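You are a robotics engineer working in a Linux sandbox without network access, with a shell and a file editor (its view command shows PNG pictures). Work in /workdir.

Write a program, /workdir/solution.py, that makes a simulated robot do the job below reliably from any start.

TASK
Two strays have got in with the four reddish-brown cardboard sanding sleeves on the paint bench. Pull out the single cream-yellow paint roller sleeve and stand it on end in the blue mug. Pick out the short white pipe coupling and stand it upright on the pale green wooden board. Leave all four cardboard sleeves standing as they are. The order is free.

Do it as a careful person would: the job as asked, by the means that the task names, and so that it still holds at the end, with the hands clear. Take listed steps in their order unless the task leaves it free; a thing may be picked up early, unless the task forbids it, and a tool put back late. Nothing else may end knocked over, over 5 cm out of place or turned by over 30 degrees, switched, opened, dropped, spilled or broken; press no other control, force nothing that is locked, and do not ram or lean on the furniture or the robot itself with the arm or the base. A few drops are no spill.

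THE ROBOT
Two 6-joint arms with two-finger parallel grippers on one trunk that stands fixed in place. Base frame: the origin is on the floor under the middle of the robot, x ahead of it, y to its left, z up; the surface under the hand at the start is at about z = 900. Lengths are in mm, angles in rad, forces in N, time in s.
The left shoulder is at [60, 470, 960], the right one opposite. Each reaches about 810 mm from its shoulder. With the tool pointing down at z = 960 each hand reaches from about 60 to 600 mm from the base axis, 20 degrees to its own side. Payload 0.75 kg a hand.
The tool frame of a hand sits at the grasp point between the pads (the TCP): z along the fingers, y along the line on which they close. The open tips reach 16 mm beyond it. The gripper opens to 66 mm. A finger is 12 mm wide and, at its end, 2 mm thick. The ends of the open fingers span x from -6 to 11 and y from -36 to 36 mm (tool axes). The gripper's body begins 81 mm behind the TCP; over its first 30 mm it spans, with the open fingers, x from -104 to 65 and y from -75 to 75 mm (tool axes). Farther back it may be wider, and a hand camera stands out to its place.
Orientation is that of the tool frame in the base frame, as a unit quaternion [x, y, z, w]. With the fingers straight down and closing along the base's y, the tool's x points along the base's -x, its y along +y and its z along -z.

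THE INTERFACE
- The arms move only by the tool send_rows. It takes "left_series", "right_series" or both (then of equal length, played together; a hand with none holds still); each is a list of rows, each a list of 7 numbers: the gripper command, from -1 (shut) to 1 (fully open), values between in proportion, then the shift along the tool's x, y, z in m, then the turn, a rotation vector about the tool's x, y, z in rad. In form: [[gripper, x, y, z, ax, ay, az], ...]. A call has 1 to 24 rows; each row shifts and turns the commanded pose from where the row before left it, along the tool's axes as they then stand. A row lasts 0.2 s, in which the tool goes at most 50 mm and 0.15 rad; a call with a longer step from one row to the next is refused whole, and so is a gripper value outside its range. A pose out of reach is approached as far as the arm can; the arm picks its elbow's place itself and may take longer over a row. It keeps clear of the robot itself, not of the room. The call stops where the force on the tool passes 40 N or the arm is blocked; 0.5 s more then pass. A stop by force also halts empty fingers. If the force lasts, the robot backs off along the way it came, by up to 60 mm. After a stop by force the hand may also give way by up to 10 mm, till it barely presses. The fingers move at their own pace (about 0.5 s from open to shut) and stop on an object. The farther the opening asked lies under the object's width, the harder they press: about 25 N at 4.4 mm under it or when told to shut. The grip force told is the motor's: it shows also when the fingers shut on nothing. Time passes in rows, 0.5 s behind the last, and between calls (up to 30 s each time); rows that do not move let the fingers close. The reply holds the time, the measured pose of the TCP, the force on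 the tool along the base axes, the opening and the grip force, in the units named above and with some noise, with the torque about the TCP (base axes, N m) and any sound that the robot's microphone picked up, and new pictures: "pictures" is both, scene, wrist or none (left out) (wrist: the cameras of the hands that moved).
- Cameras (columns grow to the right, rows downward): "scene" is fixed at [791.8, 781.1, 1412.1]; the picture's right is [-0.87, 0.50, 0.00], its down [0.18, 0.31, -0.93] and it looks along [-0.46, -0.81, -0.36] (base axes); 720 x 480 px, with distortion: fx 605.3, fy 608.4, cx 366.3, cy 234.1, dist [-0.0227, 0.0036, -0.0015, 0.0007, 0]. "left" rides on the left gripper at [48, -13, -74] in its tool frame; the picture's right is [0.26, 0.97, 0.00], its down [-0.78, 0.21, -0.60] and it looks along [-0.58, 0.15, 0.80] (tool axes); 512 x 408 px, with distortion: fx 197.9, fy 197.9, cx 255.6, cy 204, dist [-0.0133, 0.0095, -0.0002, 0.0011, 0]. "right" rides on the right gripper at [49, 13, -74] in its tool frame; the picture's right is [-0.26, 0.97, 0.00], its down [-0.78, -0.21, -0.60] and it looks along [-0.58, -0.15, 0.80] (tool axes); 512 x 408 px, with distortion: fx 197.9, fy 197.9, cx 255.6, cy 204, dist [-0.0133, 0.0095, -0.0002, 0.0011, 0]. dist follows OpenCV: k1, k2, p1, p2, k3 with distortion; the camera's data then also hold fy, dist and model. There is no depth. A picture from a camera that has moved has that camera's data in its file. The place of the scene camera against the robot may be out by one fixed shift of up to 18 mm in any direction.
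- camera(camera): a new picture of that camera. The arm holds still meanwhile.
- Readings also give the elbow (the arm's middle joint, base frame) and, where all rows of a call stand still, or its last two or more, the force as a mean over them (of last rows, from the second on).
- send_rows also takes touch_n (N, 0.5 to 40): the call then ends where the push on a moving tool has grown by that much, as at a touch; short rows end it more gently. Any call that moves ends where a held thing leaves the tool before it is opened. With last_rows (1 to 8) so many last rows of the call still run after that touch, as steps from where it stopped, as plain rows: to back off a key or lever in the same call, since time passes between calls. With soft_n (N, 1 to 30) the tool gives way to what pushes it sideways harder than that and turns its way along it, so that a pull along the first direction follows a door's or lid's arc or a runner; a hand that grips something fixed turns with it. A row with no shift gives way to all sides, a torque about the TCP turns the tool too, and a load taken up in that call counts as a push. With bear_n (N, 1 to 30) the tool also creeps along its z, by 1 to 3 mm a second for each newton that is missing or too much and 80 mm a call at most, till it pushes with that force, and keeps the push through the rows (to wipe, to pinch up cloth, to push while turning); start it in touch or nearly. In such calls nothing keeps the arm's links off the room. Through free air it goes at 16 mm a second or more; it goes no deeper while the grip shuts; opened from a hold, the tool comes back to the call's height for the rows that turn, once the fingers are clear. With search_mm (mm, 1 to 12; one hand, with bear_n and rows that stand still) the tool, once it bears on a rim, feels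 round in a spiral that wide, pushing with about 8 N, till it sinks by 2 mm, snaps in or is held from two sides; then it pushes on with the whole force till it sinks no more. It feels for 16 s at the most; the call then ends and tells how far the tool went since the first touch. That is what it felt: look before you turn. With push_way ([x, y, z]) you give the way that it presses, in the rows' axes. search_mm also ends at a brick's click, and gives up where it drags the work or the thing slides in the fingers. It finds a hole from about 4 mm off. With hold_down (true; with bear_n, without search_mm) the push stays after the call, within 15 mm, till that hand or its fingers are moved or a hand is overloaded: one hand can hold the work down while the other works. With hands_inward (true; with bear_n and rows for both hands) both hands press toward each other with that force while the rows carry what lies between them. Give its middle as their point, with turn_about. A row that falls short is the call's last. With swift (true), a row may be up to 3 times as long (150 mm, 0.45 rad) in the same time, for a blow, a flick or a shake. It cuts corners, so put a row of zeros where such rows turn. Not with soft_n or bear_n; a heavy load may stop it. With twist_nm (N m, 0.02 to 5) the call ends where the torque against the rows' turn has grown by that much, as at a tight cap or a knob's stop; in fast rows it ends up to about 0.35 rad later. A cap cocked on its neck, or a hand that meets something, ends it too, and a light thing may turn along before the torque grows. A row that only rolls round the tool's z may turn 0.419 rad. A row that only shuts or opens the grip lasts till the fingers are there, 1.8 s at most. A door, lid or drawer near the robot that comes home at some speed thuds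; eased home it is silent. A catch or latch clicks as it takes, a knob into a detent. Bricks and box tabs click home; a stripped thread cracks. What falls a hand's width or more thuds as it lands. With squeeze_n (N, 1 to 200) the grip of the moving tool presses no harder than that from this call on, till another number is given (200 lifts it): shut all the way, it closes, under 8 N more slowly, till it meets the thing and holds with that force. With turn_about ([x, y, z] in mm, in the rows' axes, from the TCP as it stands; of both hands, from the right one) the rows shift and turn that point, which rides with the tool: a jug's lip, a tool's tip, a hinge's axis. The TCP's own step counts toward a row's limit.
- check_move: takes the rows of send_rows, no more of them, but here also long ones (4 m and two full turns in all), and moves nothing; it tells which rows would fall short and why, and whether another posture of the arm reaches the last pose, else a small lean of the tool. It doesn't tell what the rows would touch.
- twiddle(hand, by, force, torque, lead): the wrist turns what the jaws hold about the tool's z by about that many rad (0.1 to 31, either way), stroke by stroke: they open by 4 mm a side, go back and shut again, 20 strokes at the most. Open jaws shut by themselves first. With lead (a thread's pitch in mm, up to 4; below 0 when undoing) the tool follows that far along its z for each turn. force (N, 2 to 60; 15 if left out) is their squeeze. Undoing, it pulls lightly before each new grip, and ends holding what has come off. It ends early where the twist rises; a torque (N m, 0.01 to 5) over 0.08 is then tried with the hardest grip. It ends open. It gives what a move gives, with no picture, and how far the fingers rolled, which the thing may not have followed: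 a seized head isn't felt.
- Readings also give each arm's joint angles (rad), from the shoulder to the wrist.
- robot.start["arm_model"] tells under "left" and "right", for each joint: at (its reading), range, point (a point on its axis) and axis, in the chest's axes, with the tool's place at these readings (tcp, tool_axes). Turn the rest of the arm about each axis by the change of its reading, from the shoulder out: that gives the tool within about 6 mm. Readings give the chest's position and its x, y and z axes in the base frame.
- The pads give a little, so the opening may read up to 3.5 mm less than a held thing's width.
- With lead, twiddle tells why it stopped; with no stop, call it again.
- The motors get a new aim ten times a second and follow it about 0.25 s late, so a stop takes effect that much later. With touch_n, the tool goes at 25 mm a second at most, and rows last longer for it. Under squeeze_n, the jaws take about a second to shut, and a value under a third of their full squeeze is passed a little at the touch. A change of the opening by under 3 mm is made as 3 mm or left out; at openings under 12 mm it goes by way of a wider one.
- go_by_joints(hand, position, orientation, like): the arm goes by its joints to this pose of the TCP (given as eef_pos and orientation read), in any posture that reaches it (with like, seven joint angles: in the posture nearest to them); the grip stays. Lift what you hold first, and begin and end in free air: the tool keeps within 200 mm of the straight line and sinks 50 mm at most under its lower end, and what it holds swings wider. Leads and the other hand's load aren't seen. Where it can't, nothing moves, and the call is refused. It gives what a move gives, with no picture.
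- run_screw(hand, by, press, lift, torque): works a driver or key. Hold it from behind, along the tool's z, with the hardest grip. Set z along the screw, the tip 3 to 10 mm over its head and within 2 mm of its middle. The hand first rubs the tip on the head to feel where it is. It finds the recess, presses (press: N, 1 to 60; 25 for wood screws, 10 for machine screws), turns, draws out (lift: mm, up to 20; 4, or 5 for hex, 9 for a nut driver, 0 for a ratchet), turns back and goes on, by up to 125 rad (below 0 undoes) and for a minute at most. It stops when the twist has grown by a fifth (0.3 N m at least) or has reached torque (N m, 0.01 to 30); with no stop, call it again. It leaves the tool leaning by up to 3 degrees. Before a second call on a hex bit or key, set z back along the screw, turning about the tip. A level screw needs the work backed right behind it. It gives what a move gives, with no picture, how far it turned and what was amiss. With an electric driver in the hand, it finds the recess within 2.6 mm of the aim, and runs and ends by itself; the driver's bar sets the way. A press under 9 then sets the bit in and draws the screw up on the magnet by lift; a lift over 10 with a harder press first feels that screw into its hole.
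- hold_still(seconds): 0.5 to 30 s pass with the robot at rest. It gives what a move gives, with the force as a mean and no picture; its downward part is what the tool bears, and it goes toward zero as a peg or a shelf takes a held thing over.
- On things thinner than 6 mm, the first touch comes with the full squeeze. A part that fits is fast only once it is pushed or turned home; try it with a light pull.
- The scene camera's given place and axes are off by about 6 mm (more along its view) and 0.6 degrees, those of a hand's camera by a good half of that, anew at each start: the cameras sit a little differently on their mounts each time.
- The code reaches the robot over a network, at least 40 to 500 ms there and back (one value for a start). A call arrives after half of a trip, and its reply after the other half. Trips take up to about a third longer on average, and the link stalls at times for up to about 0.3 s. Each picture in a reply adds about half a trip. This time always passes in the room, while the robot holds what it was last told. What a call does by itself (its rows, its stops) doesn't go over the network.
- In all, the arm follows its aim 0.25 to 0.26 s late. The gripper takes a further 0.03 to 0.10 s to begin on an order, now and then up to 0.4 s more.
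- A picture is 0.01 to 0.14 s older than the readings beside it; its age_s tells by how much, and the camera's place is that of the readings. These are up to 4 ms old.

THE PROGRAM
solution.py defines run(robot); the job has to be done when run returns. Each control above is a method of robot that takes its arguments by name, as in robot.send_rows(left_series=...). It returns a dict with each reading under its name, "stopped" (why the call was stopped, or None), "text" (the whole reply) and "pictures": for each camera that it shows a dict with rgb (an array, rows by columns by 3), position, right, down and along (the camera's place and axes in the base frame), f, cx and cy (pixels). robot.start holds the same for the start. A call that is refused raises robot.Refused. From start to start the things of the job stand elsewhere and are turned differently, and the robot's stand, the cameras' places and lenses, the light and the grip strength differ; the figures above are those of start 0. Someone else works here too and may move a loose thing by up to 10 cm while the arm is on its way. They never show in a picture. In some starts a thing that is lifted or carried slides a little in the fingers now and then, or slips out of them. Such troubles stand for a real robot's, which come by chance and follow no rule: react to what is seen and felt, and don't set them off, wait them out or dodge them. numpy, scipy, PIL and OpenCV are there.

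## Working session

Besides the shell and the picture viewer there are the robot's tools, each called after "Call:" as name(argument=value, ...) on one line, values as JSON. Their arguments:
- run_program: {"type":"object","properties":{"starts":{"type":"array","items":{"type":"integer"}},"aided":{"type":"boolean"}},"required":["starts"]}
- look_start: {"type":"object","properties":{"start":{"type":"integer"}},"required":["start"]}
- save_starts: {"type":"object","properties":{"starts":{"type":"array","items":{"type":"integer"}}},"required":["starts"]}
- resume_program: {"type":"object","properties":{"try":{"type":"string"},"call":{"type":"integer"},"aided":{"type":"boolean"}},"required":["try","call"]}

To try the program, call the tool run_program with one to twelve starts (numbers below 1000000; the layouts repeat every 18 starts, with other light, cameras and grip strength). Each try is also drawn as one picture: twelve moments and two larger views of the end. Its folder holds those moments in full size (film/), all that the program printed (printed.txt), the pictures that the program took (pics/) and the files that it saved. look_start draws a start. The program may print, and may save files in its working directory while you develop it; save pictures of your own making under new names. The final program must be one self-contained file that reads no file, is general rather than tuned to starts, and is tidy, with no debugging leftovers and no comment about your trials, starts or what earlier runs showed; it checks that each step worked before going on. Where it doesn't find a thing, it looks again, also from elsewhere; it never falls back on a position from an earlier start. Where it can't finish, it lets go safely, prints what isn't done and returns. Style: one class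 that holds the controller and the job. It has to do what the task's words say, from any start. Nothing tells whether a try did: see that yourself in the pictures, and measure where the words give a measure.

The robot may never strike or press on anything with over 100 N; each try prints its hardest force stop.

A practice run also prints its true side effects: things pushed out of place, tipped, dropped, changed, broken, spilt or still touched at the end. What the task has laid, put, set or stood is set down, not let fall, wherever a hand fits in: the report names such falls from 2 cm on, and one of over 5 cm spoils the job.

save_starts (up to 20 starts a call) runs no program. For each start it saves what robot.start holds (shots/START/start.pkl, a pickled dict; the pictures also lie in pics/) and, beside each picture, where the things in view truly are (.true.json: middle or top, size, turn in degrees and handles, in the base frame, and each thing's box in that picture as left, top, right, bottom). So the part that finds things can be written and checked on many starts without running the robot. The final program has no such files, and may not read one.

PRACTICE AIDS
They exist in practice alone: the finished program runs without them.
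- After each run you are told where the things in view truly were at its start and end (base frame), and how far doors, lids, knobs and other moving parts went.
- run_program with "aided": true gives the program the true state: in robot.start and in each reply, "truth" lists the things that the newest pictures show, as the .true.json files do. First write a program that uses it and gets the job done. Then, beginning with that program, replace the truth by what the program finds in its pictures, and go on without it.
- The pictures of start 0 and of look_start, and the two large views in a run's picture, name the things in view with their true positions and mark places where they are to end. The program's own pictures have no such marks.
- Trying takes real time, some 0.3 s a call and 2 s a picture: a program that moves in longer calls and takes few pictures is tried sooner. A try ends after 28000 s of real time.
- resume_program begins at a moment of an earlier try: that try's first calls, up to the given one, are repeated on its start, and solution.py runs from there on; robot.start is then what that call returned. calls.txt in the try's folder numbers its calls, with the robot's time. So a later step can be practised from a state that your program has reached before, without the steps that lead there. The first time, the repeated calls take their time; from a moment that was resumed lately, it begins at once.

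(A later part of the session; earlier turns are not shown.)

View /workdir/pics/a.png

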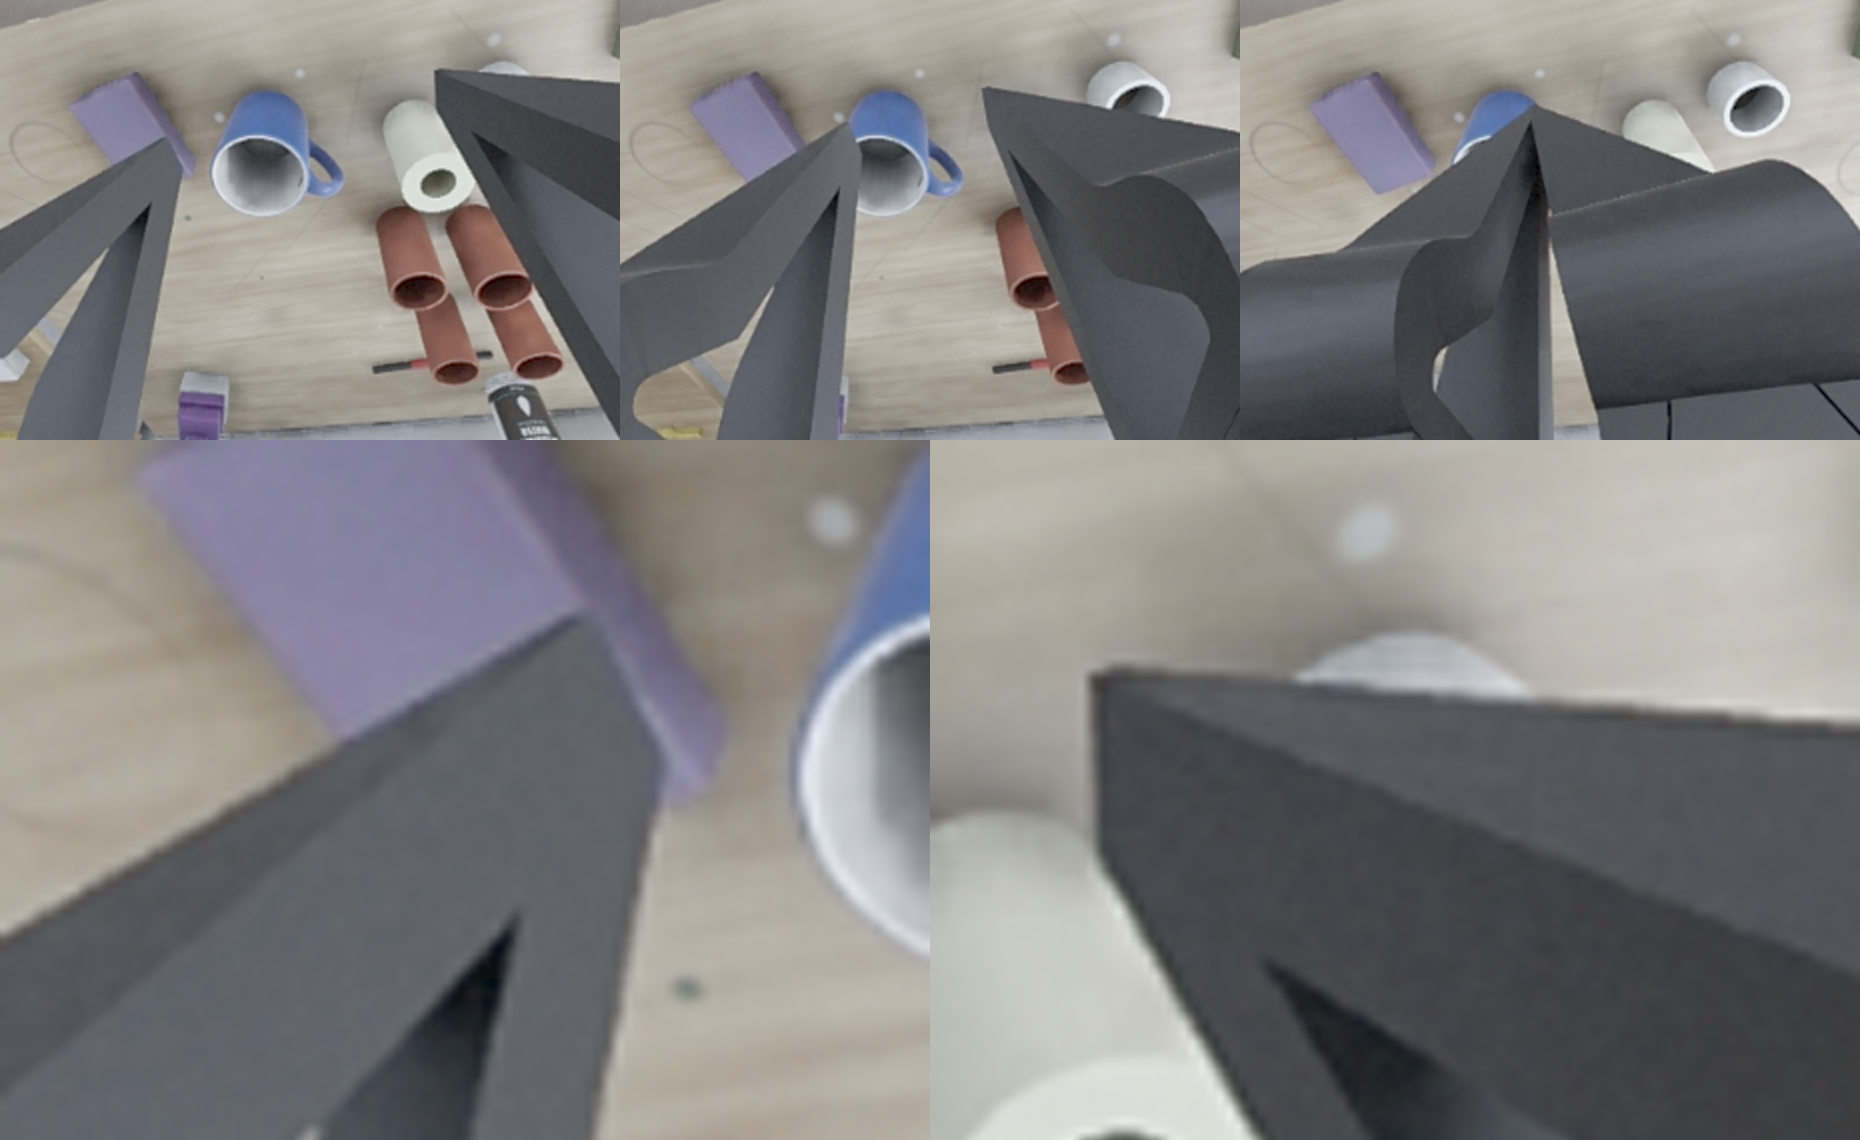

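```bash
cd /workdir; cat > solution.py <<'E'
import numpy as np, pickle
from scipy.spatial.transform import Rotation as Ro
DOWN=np.diag([-1.,1,-1])
def pose(az,tilt):
    return Ro.from_euler('z',az).as_matrix()@Ro.from_euler('y',-tilt).as_matrix()@DOWN
def run(robot):
    log=[('start',None,None,robot.start)]
    cmd={h:(np.array(robot.start[h+'_eef_pos']),Ro.from_quat(robot.start[h+'_orientation']).as_matrix()) for h in('left','right')}
    def go(h,p,R,g=1,pic=True):
        p0,R0=cmd[h]; rv=Ro.from_matrix(R0.T@R).as_rotvec()
        n=int(max(np.linalg.norm(p-p0)/30,np.linalg.norm(rv)/0.1))+1
        rows=[];pp,RR=p0,R0
        for i in range(1,n+1):
            p1=p0+(p-p0)*i/n;R1=R0@Ro.from_rotvec(rv*i/n).as_matrix()
            rows.append([g,*(RR.T@(p1-pp)/1000),*(rv/n)]);pp,RR=p1,R1
        rows.append([g,0,0,0,0,0,0])
        for k in range(0,len(rows),24):
            r=robot.send_rows(**{h+'_series':[[float(x) for x in w] for w in rows[k:k+24]]},pictures='wrist' if pic and k+24>=len(rows) else 'none')
        cmd[h]=(p,R)
        print(h,np.round(p),np.round(np.array(r[h+'_eef_pos'])-p,1),np.round(np.degrees(Ro.from_matrix(Ro.from_quat(r[h+'_orientation']).as_matrix()@R.T).as_rotvec()),1),r[h+'_contact_force'],r['stopped'])
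        log.append((h,p,R,r))
    T={}
    for t in robot.start['truth']: T[t['name']]=np.array(t['centre'])
    rng=np.random.default_rng(int(T['mug'][0]))
    for h,s in(('left',1),('right',-1)):
        go(h,np.array([300,s*470,1170.]),DOWN,pic=False)
    for h,s in(('right',-1),('left',1)):
        sh=np.array([60,s*470,960.])
        c=T['small roller sleeve'] if s<0 else T['drain coupling']
        k=0
        while k<14:
            p=np.array([c[0]+rng.uniform(-170,40),c[1]+rng.uniform(-50,50)+s*rng.uniform(0,100),rng.uniform(1045,1170)])
            az0=np.arctan2(*(p-sh)[1::-1])
            az=az0*rng.uniform(0,1.0); tilt=rng.uniform(-0.1,0.75)
            R=pose(az,tilt)
            if np.linalg.norm(p-200*R[:,2]-sh)>590: continue
            go(h,p,R,g=[1,1,0.4,1,-0.3][k%5]);k+=1
        go(h,np.array([300,s*470,1170.]),DOWN,pic=False)
    pickle.dump(log,open('log.pkl','wb'))
E
```

```text
(no output)
```

Call:
run_program(starts=[0,1,4,9], aided=true)

```text
start 0: the program ran to its end; ended at 68 s after 32 calls; force stops 0; side effects: none; picture: runs/005_start0/film.png
truly, at the start (base frame, mm): small roller sleeve middle [451.0, -154.0, 950.0], turned 0.0 degrees; mug middle [430.0, -276.0, 947.0], turned 56.0 degrees; drain coupling middle [429.0, -76.0, 922.0], turned 144.0 degrees; old painted drawer front middle [342.0, 140.0, 909.0], turned 89.0 degrees; sanding sleeve middle [576.0, -175.0, 950.0], turned -124.0 degrees; sanding sleeve middle [590.0, -96.0, 950.0], turned 180.0 degrees; sanding sleeve middle [727.0, -140.0, 950.0], turned 26.0 degrees; sanding sleeve middle [730.0, -50.0, 950.0], turned -59.0 degrees; primed drawer front middle [398.0, 454.0, 909.0], turned -88.0 degrees; sanding pad middle [398.0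, -420.0, 914.0], turned -80.0 degrees; open paint can middle [638.0, 434.0, 937.0], turned -90.0 degrees; paint brush middle [559.0, 249.0, 908.0], turned 88.0 degrees
truly, at the end (base frame, mm): small roller sleeve middle [400.0, -165.0, 950.0], turned 1.0 degrees; mug middle [430.0, -276.0, 947.0], turned 56.0 degrees; drain coupling middle [429.0, -76.0, 922.0], turned 144.0 degrees; old painted drawer front middle [342.0, 140.0, 909.0], turned 89.0 degrees; sanding sleeve middle [576.0, -175.0, 950.0], turned -124.0 degrees; sanding sleeve middle [590.0, -96.0, 950.0], turned 180.0 degrees; sanding sleeve middle [727.0, -140.0, 950.0], turned 26.0 degrees; sanding sleeve middle [730.0, -50.0, 950.0], turned -59.0 degrees; sanding pad middle [398.0, -420.0, 914.0], turned -80.0 degrees; primed drawer front middle [398.0, 454.0, 909.0], turned -88.0 degrees; open paint can middle [638.0, 434.0, 937.0], turned -90.0 degrees; paint brush middle [559.0, 249.0, 908.0], turned 88.0 degrees
truly, parts that move: finishing drawer slides from 0 (shut) to 340 (open) mm: 0 at the start, 0 to 0 on the way, 0 at the end
ight [ 311. -147. 1166.] [-3.6 -0.9  1.6] [-0.2  0.2 -0.5] [-7.4, -12.6, -11.9] None
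right [ 478. -206. 1081.] [-0.6  2.2  3.9] [ 0.5 -0.2  0.1] [0.7, 1.7, 7.5] None
right [ 289. -198. 1064.] [ 0.2  2.6 -3.7] [-0.6  0.1 -0. ] [7.7, 11.4, 2.7] None
right [ 401. -247. 1125.] [-1.1 -0.9  3.2] [0.2 0.1 0. ] [-13.3, -7.6, -10.9] None
right [ 452. -177. 1095.] [ 1.8 -4.1  6.3] [ 0.4 -0.1 -0.4] [0.2, -0.1, 6.3] None
right [ 426. -126. 1075.] [ 0.5 -2.4  1.9] [-0.2  0.1  0.2] [-19.8, -19.9, -13.8] None
right [ 349. -182. 1056.] [ 2.2  3.1 -8.5] [-0.7  0.7 -0.7] [11.9, 12.0, 6.3] None
right [ 375. -252. 1086.] [-2.8  0.6  1.6] [ 0.2 -0.2  0.3] [-13.6, -7.7, -10.4] None
right [ 418. -203. 1087.] [ 1.  -0.8  0.9] [-0.2  0.  -0.5] [-18.8, -13.9, -13.7] None
right [ 356. -234. 1090.] [ 3.7  2.6 -8. ] [-0.6  1.1 -0.1] [15.0, 10.7, 7.8] None
right [ 411. -218. 1082.] [-3.9 -0.4 -0.1] [0.1 0.4 0.3] [-13.7, -9.0, -8.2] None
right [ 438. -291. 1129.] [-0.3  2.7 -6.3] [-0.2  1.3 -0.2] [11.8, 8.9, 7.1] None
right [ 363. -165. 1059.] [-0.5 -2.9  0.8] [-0.1 -0.3 -0.5] [-6.5, -7.0, -2.2] None
right [ 385. -254. 1130.] [-3.6 -2.3  1.4] [ 0.4 -0.1 -0.3] [-11.5, -8.2, -12.2] None
right [ 300. -470. 1170.] [ 1.  -1.8 -2.4] [0.7 0.3 0.1] [9.8, 1.7, 6.5] None
left [ 272.   19. 1153.] [-0.8  2.8 -3.4] [ 1.  -0.   0.1] [-3.7, 17.2, -7.8] None
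left [ 286.   40. 1066.] [ 0.7 -1.7 -3. ] [ 0.7 -0.4  0. ] [-9.9, 19.1, -9.9] None
left [ 301.   40. 1117.] [  1.2  -6.  -17.5] [2.1 0.5 0.2] [9.1, -18.3, 8.9] None
left [ 261.  -22. 1072.] [ 0.6  0.7 -3.9] [ 0.9 -0.5 -0.2] [-4.8, 22.2, -9.5] None
left [ 303.  -13. 1136.] [  0.8  -6.4 -18.5] [ 2.5 -0.1  0.2] [5.7, -21.7, 7.8] None
left [ 280.   23. 1053.] [ 1.1 -1.5 -3.3] [ 0.7 -0.5 -0.4] [-10.1, 20.6, -10.4] None
left [ 441.  -35. 1096.] [-0.7  1.7 -2.3] [ 1.  -0.1  0.2] [-4.7, 5.6, 1.5] None
left [ 267.  -31. 1066.] [  2.4  -3.9 -21.1] [ 2.1 -0.1  0.1] [8.1, -23.4, 5.1] None
left [ 266.    5. 1148.] [ -0.2  -6.6 -19.1] [2.3 0.4 0.1] [6.0, -18.2, 9.0] None
left [ 460.   -0. 1097.] [-1.6 -1.2 -3.2] [ 0.6  0.1 -0.2] [-13.9, 22.5, -11.2] None
left [ 271.  -11. 1133.] [  2.3  -4.6 -18.7] [1.9 0.1 0.3] [8.2, -19.2, 8.0] None
left [ 302.   60. 1127.] [-2.1 -0.9 -1.6] [ 0.6 -0.3 -0.2] [-6.6, 13.9, -10.4] None
left [ 365.   44. 1139.] [ 1.4 -1.8 -7. ] [ 1.2  0.3 -0. ] [3.1, -8.9, 7.6] None
left [ 260.  -29. 1121.] [-0.6 -1.2 -4.9] [ 1.  -0.6 -0.2] [-3.1, 24.2, -11.9] None
left [ 300.  470. 1170.] [-1.4 -0.3 -1. ] [ 0.  -0.5  0.2] [-7.3, -0.7, -11.2] None

start 1: the program ran to its end; ended at 70 s after 32 calls; force stops 0; side effects: none; picture: runs/005_start1/film.png
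truly, at the start (base frame, mm): small roller sleeve middle [584.0, -164.0, 950.0], turned -110.0 degrees; mug middle [532.0, -287.0, 947.0], turned 31.0 degrees; drain coupling middle [562.0, -40.0, 922.0], turned 78.0 degrees; old painted drawer front middle [476.0, 204.0, 909.0], turned -97.0 degrees; sanding sleeve middle [797.0, -210.0, 950.0], turned 20.0 degrees; sanding sleeve middle [735.0, 19.0, 950.0], turned -165.0 degrees; sanding sleeve middle [846.0, -44.0, 950.0], turned -168.0 degrees; sanding sleeve middle [849.0, 144.0, 950.0], turned 31.0 degrees; primed drawer front middle [575.0, 550.0, 909.0], turned -88.0 degrees; sanding pad middle [498.0, -470.0, 914.0], turned -80.0 degrees
truly, at the end (base frame, mm): small roller sleeve middle [584.0, -164.0, 950.0], turned -110.0 degrees; mug middle [532.0, -287.0, 947.0], turned 31.0 degrees; drain coupling middle [562.0, -40.0, 922.0], turned 78.0 degrees; old painted drawer front middle [476.0, 204.0, 909.0], turned -97.0 degrees; sanding sleeve middle [797.0, -210.0, 950.0], turned 20.0 degrees; sanding sleeve middle [735.0, 19.0, 950.0], turned -165.0 degrees; sanding sleeve middle [846.0, -44.0, 950.0], turned -168.0 degrees; sanding sleeve middle [849.0, 144.0, 950.0], turned 31.0 degrees; sanding pad middle [498.0, -470.0, 914.0], turned -80.0 degrees; primed drawer front middle [575.0, 550.0, 909.0], turned -88.0 degrees
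truly, parts that move: finishing drawer slides from 0 (shut) to 340 (open) mm: 0 at the start, 0 to 0 on the way, 0 at the end
1] [-0.9  0.3 -0.4] [-18.1, -14.2, -16.5] None
right [ 420. -247. 1122.] [  4.3   3.2 -14.5] [-1.8  1.3  0. ] [16.6, 11.4, 10.5] None
right [ 493. -273. 1081.] [-1.7  1.9 -0.4] [-1.   0.   0.3] [2.9, 2.5, 7.8] None
right [ 538. -221. 1156.] [-1.6  0.9 -6.2] [-1.1  0.3 -0.3] [-18.0, -11.6, -12.5] None
right [ 415. -251. 1140.] [  4.1   3.3 -13.1] [-1.6  0.6  0.3] [13.4, 10.7, 5.3] None
right [ 517. -263. 1091.] [-1.3  0.2 -4.9] [-1.1  0.2  0.1] [-25.7, -11.4, -15.2] None
right [ 564. -277. 1078.] [  3.2   2.8 -20.5] [-1.7  2.   0.1] [22.8, 9.5, 6.4] None
right [ 543. -254. 1065.] [-0.6 -2.7 -5.5] [-1.   0.4 -0.4] [-18.5, -9.7, -9.2] None
right [ 563. -265. 1127.] [  4.    1.7 -26. ] [-2.   2.5 -0.1] [10.8, 5.2, 1.0] None
right [ 615. -270. 1130.] [-0.1  1.  -6.1] [-1.   0.5 -0.1] [-28.3, -10.5, -16.9] None
right [ 470. -227. 1046.] [  3.7   0.1 -16.4] [-1.9  1.3 -0.1] [11.9, 5.8, 0.4] None
right [ 438. -244. 1071.] [  3.5   0.4 -13.5] [-1.7  1.4 -0.1] [14.7, 10.1, 7.0] None
right [ 444. -190. 1090.] [-0.9 -2.5 -5.7] [-1.3 -0.  -0.4] [-17.9, -13.6, -12.0] None
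right [ 437. -226. 1114.] [  2.6   2.2 -14.6] [-2.2  1.4 -0. ] [13.5, 10.1, 8.6] None
right [ 300. -470. 1170.] [ 2.9  2.  -7.1] [-0.7  1.4  0.2] [-0.9, 0.4, -10.3] None
left [ 472.   56. 1067.] [ 0.8  4.3 -2.6] [0.9 0.3 0.4] [-14.6, 15.6, -6.1] None
left [ 468.   45. 1095.] [ 1.2  2.8 -2.4] [ 0.6 -0.3 -0.1] [-14.4, 20.3, -10.8] None
left [ 465.   97. 1058.] [  2.9  -4.6 -19.8] [ 1.8  0.9 -0.3] [15.0, -19.4, 4.8] None
left [ 460.   77. 1046.] [ 0.4  1.8 -3. ] [ 0.5 -0.2 -0.2] [-13.2, 19.3, -8.3] None
left [ 449.   69. 1103.] [  5.2  -2.7 -20.7] [2.2 1.1 0.5] [14.4, -18.9, 7.1] None
left [ 461.   61. 1085.] [-0.9 -0.  -2.5] [ 0.6 -0.3 -0. ] [-15.0, 14.8, -9.1] None
left [ 449.    7. 1077.] [ 1.6  0.2 -1.8] [ 0.4 -0.1 -0.2] [-17.1, 26.0, -13.4] None
left [ 397.  -44. 1084.] [  3.6  -3.1 -17.6] [2.2 0.7 0.1] [9.6, -17.9, 7.1] None
left [ 395.   38. 1121.] [  2.6  -7.7 -20. ] [ 2.3  0.6 -0.5] [13.9, -25.3, 9.6] None
left [ 402.   80. 1096.] [  1.   -3.4 -16.5] [2.2 1.  0.1] [10.4, -18.0, 5.9] None
left [ 452.   82. 1102.] [-3.6 -2.5 -1.2] [ 0.8 -0.  -0.6] [-16.2, 19.1, -12.7] None
left [ 438.   49. 1073.] [  2.3  -4.4 -20.4] [2.3 1.  0.1] [13.3, -19.4, 5.4] None
left [ 406.   61. 1143.] [-1.4 -0.8 -2.7] [ 0.6 -0.4 -0.2] [-14.3, 15.6, -14.3] None
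left [ 475.   84. 1072.] [-0.6  0.3  3.2] [ 0.3 -0.4  0.1] [1.3, -1.3, 7.7] None
left [ 300.  470. 1170.] [ 3.9 -0.3 -5.9] [ 0.3  1.  -0.2] [3.1, -1.4, -8.1] None

start 4: the program ran to its end; ended at 63 s after 32 calls; force stops 0; side effects: none; picture: runs/005_start4/film.png
truly, at the start (base frame, mm): small roller sleeve middle [447.0, -125.0, 950.0], turned 142.0 degrees; mug middle [395.0, -248.0, 947.0], turned -91.0 degrees; drain coupling middle [439.0, 94.0, 922.0], turned 86.0 degrees; old painted drawer front middle [380.0, 239.0, 909.0], turned -170.0 degrees; sanding sleeve middle [564.0, -166.0, 950.0], turned -169.0 degrees; sanding sleeve middle [623.0, 13.0, 950.0], turned -23.0 degrees; sanding sleeve middle [719.0, -61.0, 950.0], turned 26.0 degrees; sanding sleeve middle [671.0, 108.0, 950.0], turned -38.0 degrees; primed drawer front middle [398.0, 505.0, 909.0], turned -88.0 degrees; paint brush middle [559.0, 300.0, 908.0], turned 88.0 degrees; open paint can middle [638.0, 485.0, 937.0], turned -90.0 degrees; sanding pad middle [398.0, -470.0, 914.0], turned -80.0 degrees
truly, at the end (base frame, mm): small roller sleeve middle [447.0, -125.0, 950.0], turned 142.0 degrees; mug middle [441.0, -300.0, 947.0], turned -89.0 degrees; drain coupling middle [439.0, 94.0, 922.0], turned 86.0 degrees; old painted drawer front middle [380.0, 239.0, 909.0], turned -170.0 degrees; sanding sleeve middle [564.0, -166.0, 950.0], turned -169.0 degrees; sanding sleeve middle [623.0, 13.0, 950.0], turned -23.0 degrees; sanding sleeve middle [719.0, -61.0, 950.0], turned 26.0 degrees; sanding sleeve middle [671.0, 108.0, 950.0], turned -38.0 degrees; sanding pad middle [398.0, -470.0, 914.0], turned -80.0 degrees; primed drawer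 front middle [398.0, 505.0, 909.0], turned -88.0 degrees; paint brush middle [559.0, 300.0, 908.0], turned 88.0 degrees; open paint can middle [638.0, 485.0, 937.0], turned -90.0 degrees
truly, parts that move: finishing drawer slides from 0 (shut) to 340 (open) mm: 0 at the start, 0 to 0 on the way, 0 at the end; masking drawer slides from 0 (shut) to 340 (open) mm: 0 at the start, 0 to 0 on the way, 0 at the end; water spray bottle trigger turns from 0 (shut) to 20 (open) degrees: -0 at the start, -0 to -0 on the way, -0 at the end
00. 1104.] [-2.6 -1.8  7.2] [ 0.8 -0.4 -0.3] [1.5, -0.4, 7.2] None
right [ 404. -203. 1167.] [-3.9 -0.8  0.3] [ 0.4 -0.   0.3] [-11.2, -9.7, -13.3] None
right [ 380. -131. 1080.] [ 0.4 -1.1  2.1] [ 0.2 -0.2 -0.3] [-16.4, -16.6, -12.5] None
right [ 378. -116. 1153.] [  3.    2.7 -15.5] [-1.5  1.5  0.1] [-0.5, -2.9, -9.4] None
right [ 279. -153. 1113.] [ 4.1  4.8 -5.7] [-0.9  0.  -0.3] [11.3, 16.2, 10.0] None
right [ 427. -203. 1046.] [-1.8  0.1  3.8] [ 0.3 -0.  -0.2] [-5.2, -4.3, -0.2] None
right [ 379. -229. 1100.] [ 3.3  2.4 -5.5] [-0.4  0.9 -0. ] [11.6, 8.3, 2.9] None
right [ 466. -193. 1166.] [ 0.2 -1.  -8.6] [-0.3  1.2 -0.1] [-6.7, -2.5, -8.6] None
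right [ 440. -147. 1117.] [-0.  -1.2  1.4] [ 0.2 -0.   0.1] [-19.7, -17.2, -16.4] None
right [ 343. -145. 1106.] [ 2.6  2.6 -6.6] [-0.8  0.6 -0.1] [9.3, 14.9, 7.0] None
right [ 282. -216. 1149.] [ 0.8  2.  -7.7] [-0.7  0.5  0.1] [-0.2, 2.1, -9.3] None
right [ 314. -158. 1060.] [-2.4 -2.   1.9] [ 0.2 -0.4  0.6] [-10.3, -13.1, -9.7] None
right [ 337. -198. 1120.] [ 0.2  3.4 -2.5] [-0.3  0.7 -0. ] [7.2, 11.4, 7.0] None
right [ 344. -145. 1138.] [-2.2 -2.4  2.8] [ 0.  -0.4  0.4] [-11.8, -14.4, -14.2] None
right [ 300. -470. 1170.] [ 3.5 -0.8 -4.4] [ 0.8  0.5 -0.1] [8.2, 1.0, 3.5] None
left [ 380.  150. 1143.] [-2.5  2.2 -3.3] [ 0.7  0.5 -0. ] [-7.7, 13.1, -9.3] None
left [ 332.  151. 1159.] [-1.  -2.7 -6.3] [ 1.2  0.1 -0.3] [-6.5, 7.9, -11.7] None
left [ 361.  189. 1156.] [ 2.7 -6.  -9.3] [1.6 0.8 0.1] [11.5, -12.5, 10.1] None
left [ 342.  130. 1046.] [0.5 0.9 1.9] [ 0.2 -0.8  0. ] [2.1, -1.0, 6.8] None
left [ 469.  137. 1101.] [-2.  -2.7 -1.8] [ 0.6  0.2 -0.5] [-19.6, 18.3, -15.3] None
left [ 436.  186. 1153.] [  3.4  -4.7 -12.3] [ 1.5  1.3 -0.2] [16.5, -14.9, 12.1] None
left [ 422.  139. 1128.] [-0.7  0.7 -0.4] [ 0.6 -0.2  0. ] [-19.0, 20.4, -18.0] None
left [ 460.  203. 1099.] [  2.7  -3.7 -12.4] [ 1.4  1.3 -0.2] [15.7, -12.9, 7.8] None
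left [ 277.  206. 1133.] [ 1.  -4.3 -5.5] [ 1.1  0.1 -0.1] [8.0, -11.5, 6.6] None
left [ 423.  194. 1107.] [-1.4 -1.8 -1.9] [ 0.7 -0.1  0.2] [-17.2, 13.6, -14.0] None
left [ 422.  127. 1107.] [  2.7  -4.4 -14.2] [1.7 0.9 0.2] [12.8, -16.9, 7.3] None
left [ 376.   84. 1069.] [-0.3  1.7 -2.3] [ 0.8 -0.4 -0.2] [-12.0, 19.1, -10.6] None
left [ 333.   70. 1124.] [ -0.3  -1.6 -12.8] [ 2.   0.7 -0.3] [-3.1, 9.8, -11.1] None
left [ 474.  145. 1124.] [-2.8  0.1 -2.5] [0.8 0.2 0.1] [-17.7, 15.3, -13.0] None
left [ 300.  470. 1170.] [ 4.9 -2.7 -2.1] [0.2 0.  0.1] [12.0, -1.3, 10.0] None

start 9: the program ran to its end; ended at 71 s after 32 calls; force stops 0; side effects: none; picture: runs/005_start9/film.png
truly, at the start (base frame, mm): small roller sleeve middle [537.0, -91.0, 950.0], turned 148.0 degrees; mug middle [541.0, -191.0, 947.0], turned -171.0 degrees; drain coupling middle [519.0, 68.0, 922.0], turned 16.0 degrees; old painted drawer front middle [510.0, 255.0, 909.0], turned 180.0 degrees; sanding sleeve middle [655.0, -91.0, 950.0], turned 4.0 degrees; sanding sleeve middle [657.0, -10.0, 950.0], turned -176.0 degrees; sanding sleeve middle [770.0, -65.0, 950.0], turned 180.0 degrees; sanding sleeve middle [845.0, 43.0, 950.0], turned 4.0 degrees; primed drawer front middle [498.0, 545.0, 909.0], turned -88.0 degrees
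truly, at the end (base frame, mm): small roller sleeve middle [537.0, -91.0, 950.0], turned 148.0 degrees; mug middle [541.0, -191.0, 947.0], turned -171.0 degrees; drain coupling middle [519.0, 68.0, 922.0], turned 16.0 degrees; old painted drawer front middle [510.0, 255.0, 909.0], turned 180.0 degrees; sanding sleeve middle [655.0, -91.0, 950.0], turned 4.0 degrees; sanding sleeve middle [657.0, -10.0, 950.0], turned -176.0 degrees; sanding sleeve middle [770.0, -65.0, 950.0], turned 180.0 degrees; sanding sleeve middle [845.0, 43.0, 950.0], turned 4.0 degrees; sanding pad middle [498.0, -420.0, 914.0], turned -80.0 degrees
truly, parts that move: finishing drawer slides from 0 (shut) to 340 (open) mm: 0 at the start, 0 to 0 on the way, 0 at the end; masking drawer slides from 0 (shut) to 340 (open) mm: 0 at the start, 0 to 0 on the way, 0 at the end
  3.1] [ 0.6  0.3 -0.2] [-13.5, -13.7, -11.3] None
right [ 545. -195. 1154.] [  4.8   0.4 -16. ] [-0.6  1.8 -0. ] [22.3, 13.3, 11.4] None
right [ 440.  -98. 1083.] [-1.4 -2.4  3. ] [ 0.6  0.2 -0.1] [-12.2, -14.1, -8.9] None
right [ 395. -131. 1143.] [ 1.   0.9 -8.6] [-0.8  0.9 -0.3] [-6.1, -6.2, -10.0] None
right [ 509. -135. 1067.] [-2.3  0.9  7.3] [ 0.8 -0.2  0.3] [1.0, 2.3, 7.0] None
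right [ 446. -116. 1116.] [ 0.  -2.6  2.3] [ 0.3  0.  -0. ] [-15.5, -17.0, -13.2] None
right [ 371. -174. 1075.] [ 1.4  0.2 -8.2] [-0.7  1.2  0.1] [12.1, 14.0, 6.0] None
right [ 545. -100. 1076.] [-4.1 -0.6  2.2] [ 0.   0.3 -0.2] [-16.6, -12.5, -7.3] None
right [ 520. -145. 1054.] [  2.4   4.  -13. ] [-0.3  1.1  0.1] [18.2, 13.6, 4.3] None
right [ 452. -168. 1118.] [  3.3   2.9 -11.9] [-0.5  0.9  0.2] [16.0, 14.0, 7.3] None
right [ 399. -124. 1110.] [-0.  -2.1  2.9] [ 0.1 -0.2  0.1] [-14.5, -18.9, -14.3] None
right [ 392. -135. 1108.] [  2.    3.5 -10.3] [-1.1  1.  -0.1] [13.2, 15.8, 8.2] None
right [ 403. -127. 1160.] [ 0.9 -1.  -9.5] [-0.5  1.  -0.1] [-5.1, -5.0, -10.7] None
right [ 559. -135. 1125.] [-2.7  0.   0.4] [0.3 0.6 0.4] [-21.2, -18.2, -14.4] None
right [ 300. -470. 1170.] [ 4.1 -1.4 -4.3] [ 0.8  0.5 -0.1] [12.9, 0.8, 8.9] None
left [ 468.  133. 1047.] [ 1.2  2.4 -2.7] [ 0.3  0.1 -0. ] [-19.6, 18.4, -11.1] None
left [ 462.  111. 1115.] [  3.7  -2.8 -17.9] [1.4 1.5 0.2] [18.0, -18.9, 11.0] None
left [ 420.  182. 1113.] [  4.7  -2.9 -16. ] [1.5 0.9 0.1] [10.2, -8.8, 1.9] None
left [ 457.  119. 1078.] [  2.5  -1.1 -15.4] [ 2.   1.3 -0.1] [13.8, -15.0, 6.6] None
left [ 483.  121. 1134.] [-0.8 -2.1 -9.1] [ 1.2  0.5 -0. ] [-9.7, 9.8, -11.0] None
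left [ 414.  171. 1060.] [-0.7 -0.3 -0.8] [ 0.5 -0.5  0.3] [-10.6, 8.7, -4.7] None
left [ 372.   63. 1122.] [ 0.8  0.1 -4. ] [ 0.8 -0.1  0.1] [-9.7, 20.0, -12.6] None
left [ 425.  120. 1052.] [  1.6  -2.6 -13.3] [1.5 1.  0.4] [9.1, -13.2, 3.5] None
left [ 480.   96. 1165.] [-0.8 -2.9 -4.3] [ 0.7 -0.1  0.2] [-14.5, 14.7, -14.0] None
left [ 383.   90. 1049.] [  3.7  -0.8 -13.4] [1.7 0.5 0.1] [7.9, -11.3, 0.8] None
left [ 491.  182. 1068.] [-0.6  0.8 -1.6] [ 0.4  0.2 -0. ] [-18.9, 12.2, -10.7] None
left [ 497.  174. 1059.] [  2.5  -1.7 -15. ] [1.4 1.6 0.1] [14.8, -11.5, 4.1] None
left [ 459.  127. 1092.] [ 0.1  1.  -2.3] [ 0.6 -0.1  0.1] [-16.5, 16.0, -12.7] None
left [ 439.   87. 1077.] [  3.   -2.  -17.4] [ 1.8  0.9 -0.1] [13.4, -16.6, 5.0] None
left [ 300.  470. 1170.] [ 2.   0.9 -3.7] [ 0.   1.  -0.1] [-0.2, -0.9, -9.5] None
```

```bash
cd /workdir; cat > kin.py <<'E'
import numpy as np
from scipy.spatial.transform import Rotation as Ro
def rot(v): return Ro.from_rotvec(v).as_matrix()
def rv(R): return Ro.from_matrix(R).as_rotvec()
IDX=[0,1,3,4,5,6]
class Kin:
    def __init__(s,start,h):
        m=start['arm_model'][h]; c=np.array([0,0,960.])
        s.at=np.array(m['at'])[IDX]; s.pt=np.array(m['point'])[IDX]+c; s.ax=np.array(m['axis'])[IDX]; s.ax/=np.linalg.norm(s.ax,axis=1)[:,None]
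        s.tcp=np.array(m['tcp'])+c; s.R=Ro.from_matrix(np.array(m['tool_axes']).T).as_matrix()
    def fk(s,q,full=False):
        R=np.eye(3);t=np.zeros(3);A=[];P=[]
        for j in range(6):
            A.append(R@s.ax[j]);P.append(R@s.pt[j]+t)
            Rj=rot(s.ax[j]*(q[j]-s.at[j])); t=t+R@(s.pt[j]-Rj@s.pt[j]); R=R@Rj
        p=R@s.tcp+t; A=np.array(A);P=np.array(P)
        if full: return p,R@s.R,A,P
        return p,R@s.R
    def jac(s,q):
        p,R,A,P=s.fk(q,True); return np.vstack([np.cross(A,p-P).T,A.T])
    def ik(s,p,R,q):
        q=q.copy()
        for i in range(30):
            p0,R0=s.fk(q); e=np.r_[p-p0,rv(R@R0.T)]
            d=np.linalg.solve(s.jac(q),e); q+=d/max(1,abs(d).max()/0.3)
            if abs(d).max()<1e-7: break
        return q
def read(r,h):
    return np.array(r[h+'_eef_pos']),Ro.from_quat(r[h+'_orientation']).as_matrix(),np.array(r[h+'_joint angles'])[IDX]
E
cat > an1.py <<'E'
import pickle,sys
from kin import *
np.set_printoptions(suppress=True,linewidth=200,precision=1)
for d in sys.argv[1:]:
    log=pickle.load(open(f'runs/{d}/log.pkl','rb'));st=log[0][3]
    K={h:Kin(st,h) for h in('left','right')}; prev={h:read(st,h)[2] for h in K}
    print(d)
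    for h,p,R,r in log[1:]:
        k=K[h];pm,Rm,qm=read(r,h)
        q2=k.ik(pm,Rm,qm); qc=k.ik(p,R,qm)
        pf,Rf,A,P=k.fk(qm,True)
        tau=k.jac(qm).T@np.r_[np.array(r[h+'_contact_force'])/1000,r[h+'_wrist_torque']]
        if h=='left': print(h[0],'dq',np.round((qc-prev[h])*1000).astype(int),'lag',np.round((qc-q2)*1000).astype(int),'tau',np.round(tau*10).astype(int),'fkerr',pf-pm,'r',int(np.hypot(*(P[4]-P[1])[:2])),int(np.hypot(*(pm-P[1])[:2])))
        prev[h]=qc
E
python3 an1.py 005_start1 005_start4 005_start9
```

```text
005_start1
l dq [  0   9 -47   2  34  -3] lag [ -1   9 -14   4   7  -2] tau [-5  7 35 -3 11  0] fkerr [-0.3  0.1 -0. ] r 238 238
l dq [ 807  756 -486  -62 -832  116] lag [  4   0  -4   8 -11  -3] tau [-5 17 59 -1 47  0] fkerr [0.5 0.6 0.5] r 477 581
l dq [  67   25 -115 -157   75  263] lag [  3   5 -16   7   8   5] tau [-21  26  67   0  49   0] fkerr [0.2 0.4 0.1] r 478 587
l dq [ -12  -57  183 -130   55  373] lag [ -4 -42   6   8   2   2] tau [ 24 -10 -62  -1 -53   0] fkerr [ 0.2  0.1 -0.1] r 481 555
l dq [ 32  55 -49  -5  13  30] lag [  1   3 -16   7   9   2] tau [-24  23  65   3  45   0] fkerr [-0.2 -0.1 -0.1] r 483 559
l dq [  13 -174  158  -10 -240 -214] lag [  0 -44  10  12 -11  -4] tau [ 14  -6 -59  -5 -42   0] fkerr [-0.5 -0.1  0.3] r 450 564
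l dq [-100   74  -96  320   42 -491] lag [-5  1 -8 14  4 -4] tau [ 2 22 62  1 40  0] fkerr [ 0.1  0.3 -0.2] r 457 572
l dq [ 139  273 -453 -191  316  383] lag [ 2 -8  9  2 -5  7] tau [-21  41  75   1  63   0] fkerr [-0.3 -0.   0.5] r 514 605
l dq [ 130  -40   84  -50 -133   23] lag [  1 -48  37   4 -27   9] tau [ 10 -18 -44  -1 -37   0] fkerr [ 0.  -0.3 -0.6] r 518 619
l dq [ -48 -166  113  -44  197  175] lag [ -6 -47  15   9  -5   8] tau [ 26 -15 -67   0 -64  -1] fkerr [0.2 0.1 0. ] r 478 554
l dq [ -80 -292  579    5 -506 -145] lag [ -6 -35   7  10 -16  -4] tau [ 19  -2 -55  -2 -36   0] fkerr [ 0.  -0.1  0.1] r 406 521
l dq [ -42  324 -571  -33  503  235] lag [-11  -3   1   8  -8   5] tau [-9 30 68  8 51  0] fkerr [ 0.4  0.3 -0.1] r 476 550
l dq [   2 -164  424  101 -540 -346] lag [ -7 -44  13  16 -14  -8] tau [ 16  -5 -59  -1 -40   0] fkerr [-0.1  0.2 -1. ] r 452 570
l dq [ -39   41 -376  254  489 -397] lag [ -8   2 -11  14   6  -1] tau [ 4 35 69  1 47  0] fkerr [ 0.1 -0.4 -0.2] r 438 535
l dq [  29   26  283 -508 -328  831] lag [-4  2  5 10 -9 -2] tau [ -2 -37 -30  -6  -5   0] fkerr [ 0.3  0.1 -0.4] r 459 565
l dq [-898 -681  321  511  890 -837] lag [ -6 -17  -7   6   5   0] tau [  3  21  15   2 -11   1] fkerr [-0.   0.1 -0.2] r 247 243
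005_start4
l dq [  0 -17  45   0 -35  -1] lag [  0 -17   9   0  -8  -2] tau [  3  -1 -44   2 -21   1] fkerr [-0.2 -0.1  0.1] r 245 242
l dq [1018  364 -132 -572 -625 1004] lag [ -2   4 -12  -1  -7   2] tau [-19  16  55   8  38   0] fkerr [-0.1 -0.4 -0.3] r 367 448
l dq [ -39  -15 -136  329  216 -380] lag [-11 -12  -5  12  -3  -3] tau [-1 26 48  6 23  1] fkerr [-0.  -0.   0.7] r 358 420
l dq [-193 -144  206  168 -237 -473] lag [-13 -33  13  16 -10 -12] tau [  4  -6 -55  -1 -35   0] fkerr [-0.1  0.1 -0.2] r 325 417
l dq [ 128  134  192  -16 -234   72] lag [-4  5 -2 15  3 -6] tau [ -4 -24 -26  -2  -5   0] fkerr [-0.2  0.1 -0.4] r 359 440
l dq [-178  485 -920  -47  601  267] lag [-8 -8  8  5 -9  3] tau [-8 40 73  2 56  0] fkerr [-0.4  0.  -0.3] r 480 527
l dq [  35 -342  395 -162 -202  154] lag [ -3 -34  13   3 -11   4] tau [  8 -14 -63  -4 -47   0] fkerr [-0.  -0.5  0.2] r 404 476
l dq [   0  324 -482  221  416 -160] lag [-4  2 -5 10 -1  0] tau [-11  38  70  -3  56   0] fkerr [0.3 0.5 0.2] r 462 489
l dq [-158 -369  719   16 -683 -345] lag [ -6 -33  12   7 -11  -1] tau [  9  -9 -59   1 -40   0] fkerr [ 0.1 -0.4  0.1] r 401 485
l dq [ 507 -438  400 -370  109  717] lag [ -7 -22   3   9  -2  -5] tau [  6  -2 -46  -7 -33   0] fkerr [ 0.3  0.3 -0.1] r 264 346
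l dq [-438  622 -755  359  419 -277] lag [-10  -4  -1  11  -2 -10] tau [-1 28 67  2 43  0] fkerr [ 0.  -0.2  0.5] r 435 456
l dq [ 193 -187  394 -268 -652   13] lag [ -5 -35   9  11  -8  -7] tau [ 16  -5 -59  -2 -40   0] fkerr [0.1 0.1 0.5] r 401 504
l dq [  77  248 -337  173  439   99] lag [ -4   3 -13  14   3   1] tau [-13  25  67  -1  45  -1] fkerr [ 0.2  0.1 -0.4] r 457 497
l dq [ 124  -21 -142  -92  155  164] lag [ -4 -20  -9   6  -6   5] tau [-13  35  44   1  20   0] fkerr [ 0.1  0.  -0.1] r 448 485
l dq [-353   49  -58  105 -152 -469] lag [ -8   3 -11  12  -5  -6] tau [-6 33 71  2 56  0] fkerr [0.2 0.4 0.3] r 452 523
l dq [-724 -710  656  157  430 -386] lag [-14 -13   4   4   9 -15] tau [  2  -4 -44   1 -28   1] fkerr [ 0.1 -0.2 -0. ] r 245 244
005_start9
l dq [  0 -17  44   0 -34   4] lag [  0 -13   6   2  -4   5] tau [ -4  -4 -39  -2 -16  -1] fkerr [-0.1 -0.1  0. ] r 245 242
l dq [ 719  889 -734  -76 -284  524] lag [  4   1 -10   3   4   4] tau [-8 32 68  0 52 -1] fkerr [-0.4 -0.3  0.5] r 503 528
l dq [  86 -190  148 -133 -262  -74] lag [  1 -35   3   0  -4  -3] tau [ 10 -20 -67  -1 -52   1] fkerr [ 0.2 -0.1 -0.2] r 465 543
l dq [-125  -27  -25  197  399 -326] lag [ -3 -31  -6  12   9  -3] tau [  2   5 -26   0 -31   1] fkerr [0.3 0.3 0. ] r 454 466
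l dq [ 155 -110  401 -327 -727  490] lag [  0 -33   7   3 -13   7] tau [ 10 -10 -57  -3 -38   0] fkerr [-0.1 -0.1  0.5] r 435 532
l dq [ -45   21 -181   30   45 -133] lag [ -7 -12  -6  11  -5  -4] tau [-7 33 56  5 31  0] fkerr [ 0.1 -0.  -0.4] r 433 549
l dq [ -82   92  -47  298  553 -215] lag [ -7   2  -5  13   4 -10] tau [ 1  4 33  0 24  1] fkerr [ 0.1 -0.1 -0.4] r 455 463
l dq [ 361   44 -202 -386  -76  674] lag [-2 -7 -2  8 -3 -1] tau [-21  27  62   4  47   0] fkerr [-0.1 -0.4 -0.5] r 460 513
l dq [-194 -308  779  -26 -851 -301] lag [ -5 -32   9  10 -12 -12] tau [ 14  -2 -45  -3 -26   0] fkerr [0.3 0.1 0.1] r 387 508
l dq [ -82  211 -679  225  413 -352] lag [-11  -7  -2  19  -1 -13] tau [-7 33 68  3 45  0] fkerr [ 0.4  0.3 -0.2] r 434 563
l dq [ 178 -170  580 -137 -234  316] lag [  2 -31   5   9  -5   0] tau [  7   6 -32  -2 -25   0] fkerr [-0.4 -0.4  0.1] r 401 502
l dq [-350  272 -554  255  554 -305] lag [-1 -1 -4  3 -2  1] tau [ 2 27 66  2 45  0] fkerr [ 0.3 -0.  -0. ] r 467 517
l dq [ -22 -221  458   72 -604 -283] lag [ -2 -35  12   8 -16  -5] tau [  6  -2 -49   1 -31   0] fkerr [0.5 0.3 0.5] r 418 530
l dq [ 154  230 -541 -101  628  319] lag [-2 -1 -6 10 -1 -2] tau [-7 33 69  2 47  0] fkerr [-0.1 -0.2 -0.2] r 465 525
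l dq [ 148 -152  375 -235 -453  273] lag [  0 -33   0   6  -1   2] tau [ 11  -1 -52  -2 -37   0] fkerr [-0.1  0.3 -0.3] r 441 542
l dq [-899 -580  223  344  901 -606] lag [  4 -13  -2   0  -3   6] tau [ 2 18 23  1 -4  1] fkerr [-0.1  0.3  0.1] r 245 242
```

```bash
cd /workdir; cat > an2.py <<'E'
import pickle,json,numpy as np,cv2
np.set_printoptions(suppress=True,linewidth=200,precision=2)
def proj(c,P):
    X=(P-c['position'])@np.array([c['right'],c['down'],c['along']]).T
    x,y=X[:,0]/X[:,2],X[:,1]/X[:,2];return np.c_[c['f']*x+c['cx'],c['fy']*y+c['cy']]
S={}
for i in range(58):
    s=pickle.load(open(f'shots/{i}/start.pkl','rb'))
    for cam in('scene',):
        c=s['pictures'][cam];im=cv2.GaussianBlur(c['rgb'].astype(np.float32),(0,0),1)+4
        F=np.dstack([np.log(im[...,0]/im[...,1]),np.log(im[...,2]/im[...,1]),np.log(im[...,1])])
        g=np.mgrid[420:850:15,-400:300:15].reshape(2,-1).T;uv=proj(c,np.c_[g,np.full(len(g),900)]).round().astype(int)
        ok=(uv[:,0]>=0)&(uv[:,0]<720)&(uv[:,1]>=0)&(uv[:,1]<480);f=F[uv[ok,1],uv[ok,0]];f=f[(f[:,2]>4.3)&(f[:,1]<f[:,0]-0.08)];ref=np.median(f,0)
        S.setdefault('ref',[]).append(ref);S.setdefault('tabq10',[]).append(np.percentile(f-ref,20,axis=0));S.setdefault('tabq90',[]).append(np.percentile(f-ref,80,axis=0))
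        for t in json.load(open(f'shots/{i}/pics/000_{cam}.true.json'))['things']:
            if 'box' in t:
                b=t['box'];x=(b[0]+b[2])//2;y=int(b[1]*.4+b[3]*.6)
                if 0<=x<720 and 0<=y<480:S.setdefault(t['name'],[]).append(F[y,x]-ref)
for k,v in S.items():
    print(k,len(v),*np.percentile(v,[3,15,50,85,97],axis=0).T)
E
python3 an2.py
python3 -c "
import pickle,numpy as np,cv2
o=[]
for d,ks in (('005_start1',(3,5,6,8,17,19,21,26)),('005_start4',(4,6,18,20))):
    log=pickle.load(open(f'runs/{d}/log.pkl','rb'))
    for k in ks: o.append(log[k][3]['pictures'][log[k][0]]['rgb'][::-1,::-1,::-1])
cv2.imwrite('pics/a.png',np.vstack([np.hstack(o[i:i+4]) for i in (0,4,8)]))
"
```

```text
ref 58 [0.03 0.04 0.06 0.09 0.13] [-0.21 -0.17 -0.15 -0.12 -0.11] [4.87 4.93 5.02 5.11 5.17]
tabq10 58 [-0.05 -0.02 -0.01 -0.01 -0.01] [-0.03 -0.02 -0.02 -0.02 -0.02] [-0.3  -0.24 -0.17 -0.13 -0.11]
tabq90 58 [0.01 0.01 0.02 0.02 0.05] [0.01 0.01 0.02 0.02 0.03] [0.08 0.1  0.12 0.15 0.17]
small roller sleeve 58 [-0.09 -0.08 -0.07 -0.06 -0.05] [-0.03  0.02  0.05  0.06  0.07] [-0.15  0.09  0.36  0.41  0.48]
mug 58 [-0.88 -0.84 -0.77 -0.08 -0.07] [0.04 0.07 0.83 0.89 0.92] [-1.45 -1.15 -0.73  0.32  0.41]
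drain coupling 58 [-0.1  -0.1  -0.09 -0.07 -0.04] [0.08 0.12 0.15 0.17 0.18] [-0.24  0.09  0.27  0.38  0.46]
old painted drawer front 58 [-0.24 -0.23 -0.22 -0.19 -0.16] [-0.04 -0.02 -0.01  0.01  0.04] [-0.01  0.03  0.08  0.15  0.19]
sanding sleeve 232 [0.36 0.46 0.5  0.6  0.66] [-0.18 -0.13 -0.1  -0.06 -0.01] [-1.58 -1.28 -0.79 -0.58 -0.43]
primed drawer front 37 [-0.12 -0.12 -0.11 -0.1  -0.09] [0.12 0.14 0.17 0.18 0.19] [0.33 0.35 0.4  0.44 0.48]
sanding pad 40 [-0.84 -0.14  0.02  0.03  0.05] [0.09 0.22 0.46 0.5  0.86] [-1.01 -0.89 -0.7   0.07  0.36]
paint brush 16 [-0.07 -0.04 -0.01  0.    0.03] [-0.06  0.    0.01  0.05  0.09] [-0.46  0.03  0.27  0.35  0.38]
open paint can 3 [-0.54 -0.42 -0.07 -0.07 -0.07] [0.07 0.09 0.13 0.13 0.13] [-0.27 -0.15  0.2   0.24  0.25]
grout sponge 3 [-0.48 -0.4  -0.16 -0.05 -0.  ] [-0.38 -0.37 -0.33 -0.14 -0.07] [-0.38 -0.33 -0.2  -0.11 -0.08]
subway tile 21 [-0.12 -0.12 -0.1  -0.1  -0.1 ] [0.17 0.17 0.18 0.2  0.2 ] [-0.04  0.08  0.18  0.24  0.26]Traceback (most recent call last):
  File "<string>", line 6, in <module>
    for k in ks: o.append(log[k][3]['pictures'][log[k][0]]['rgb'][::-1,::-1,::-1])
                          ~~~~~~~~~~~~~~~~~~~~~^^^^^^^^^^^
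KeyError: 'right'
```

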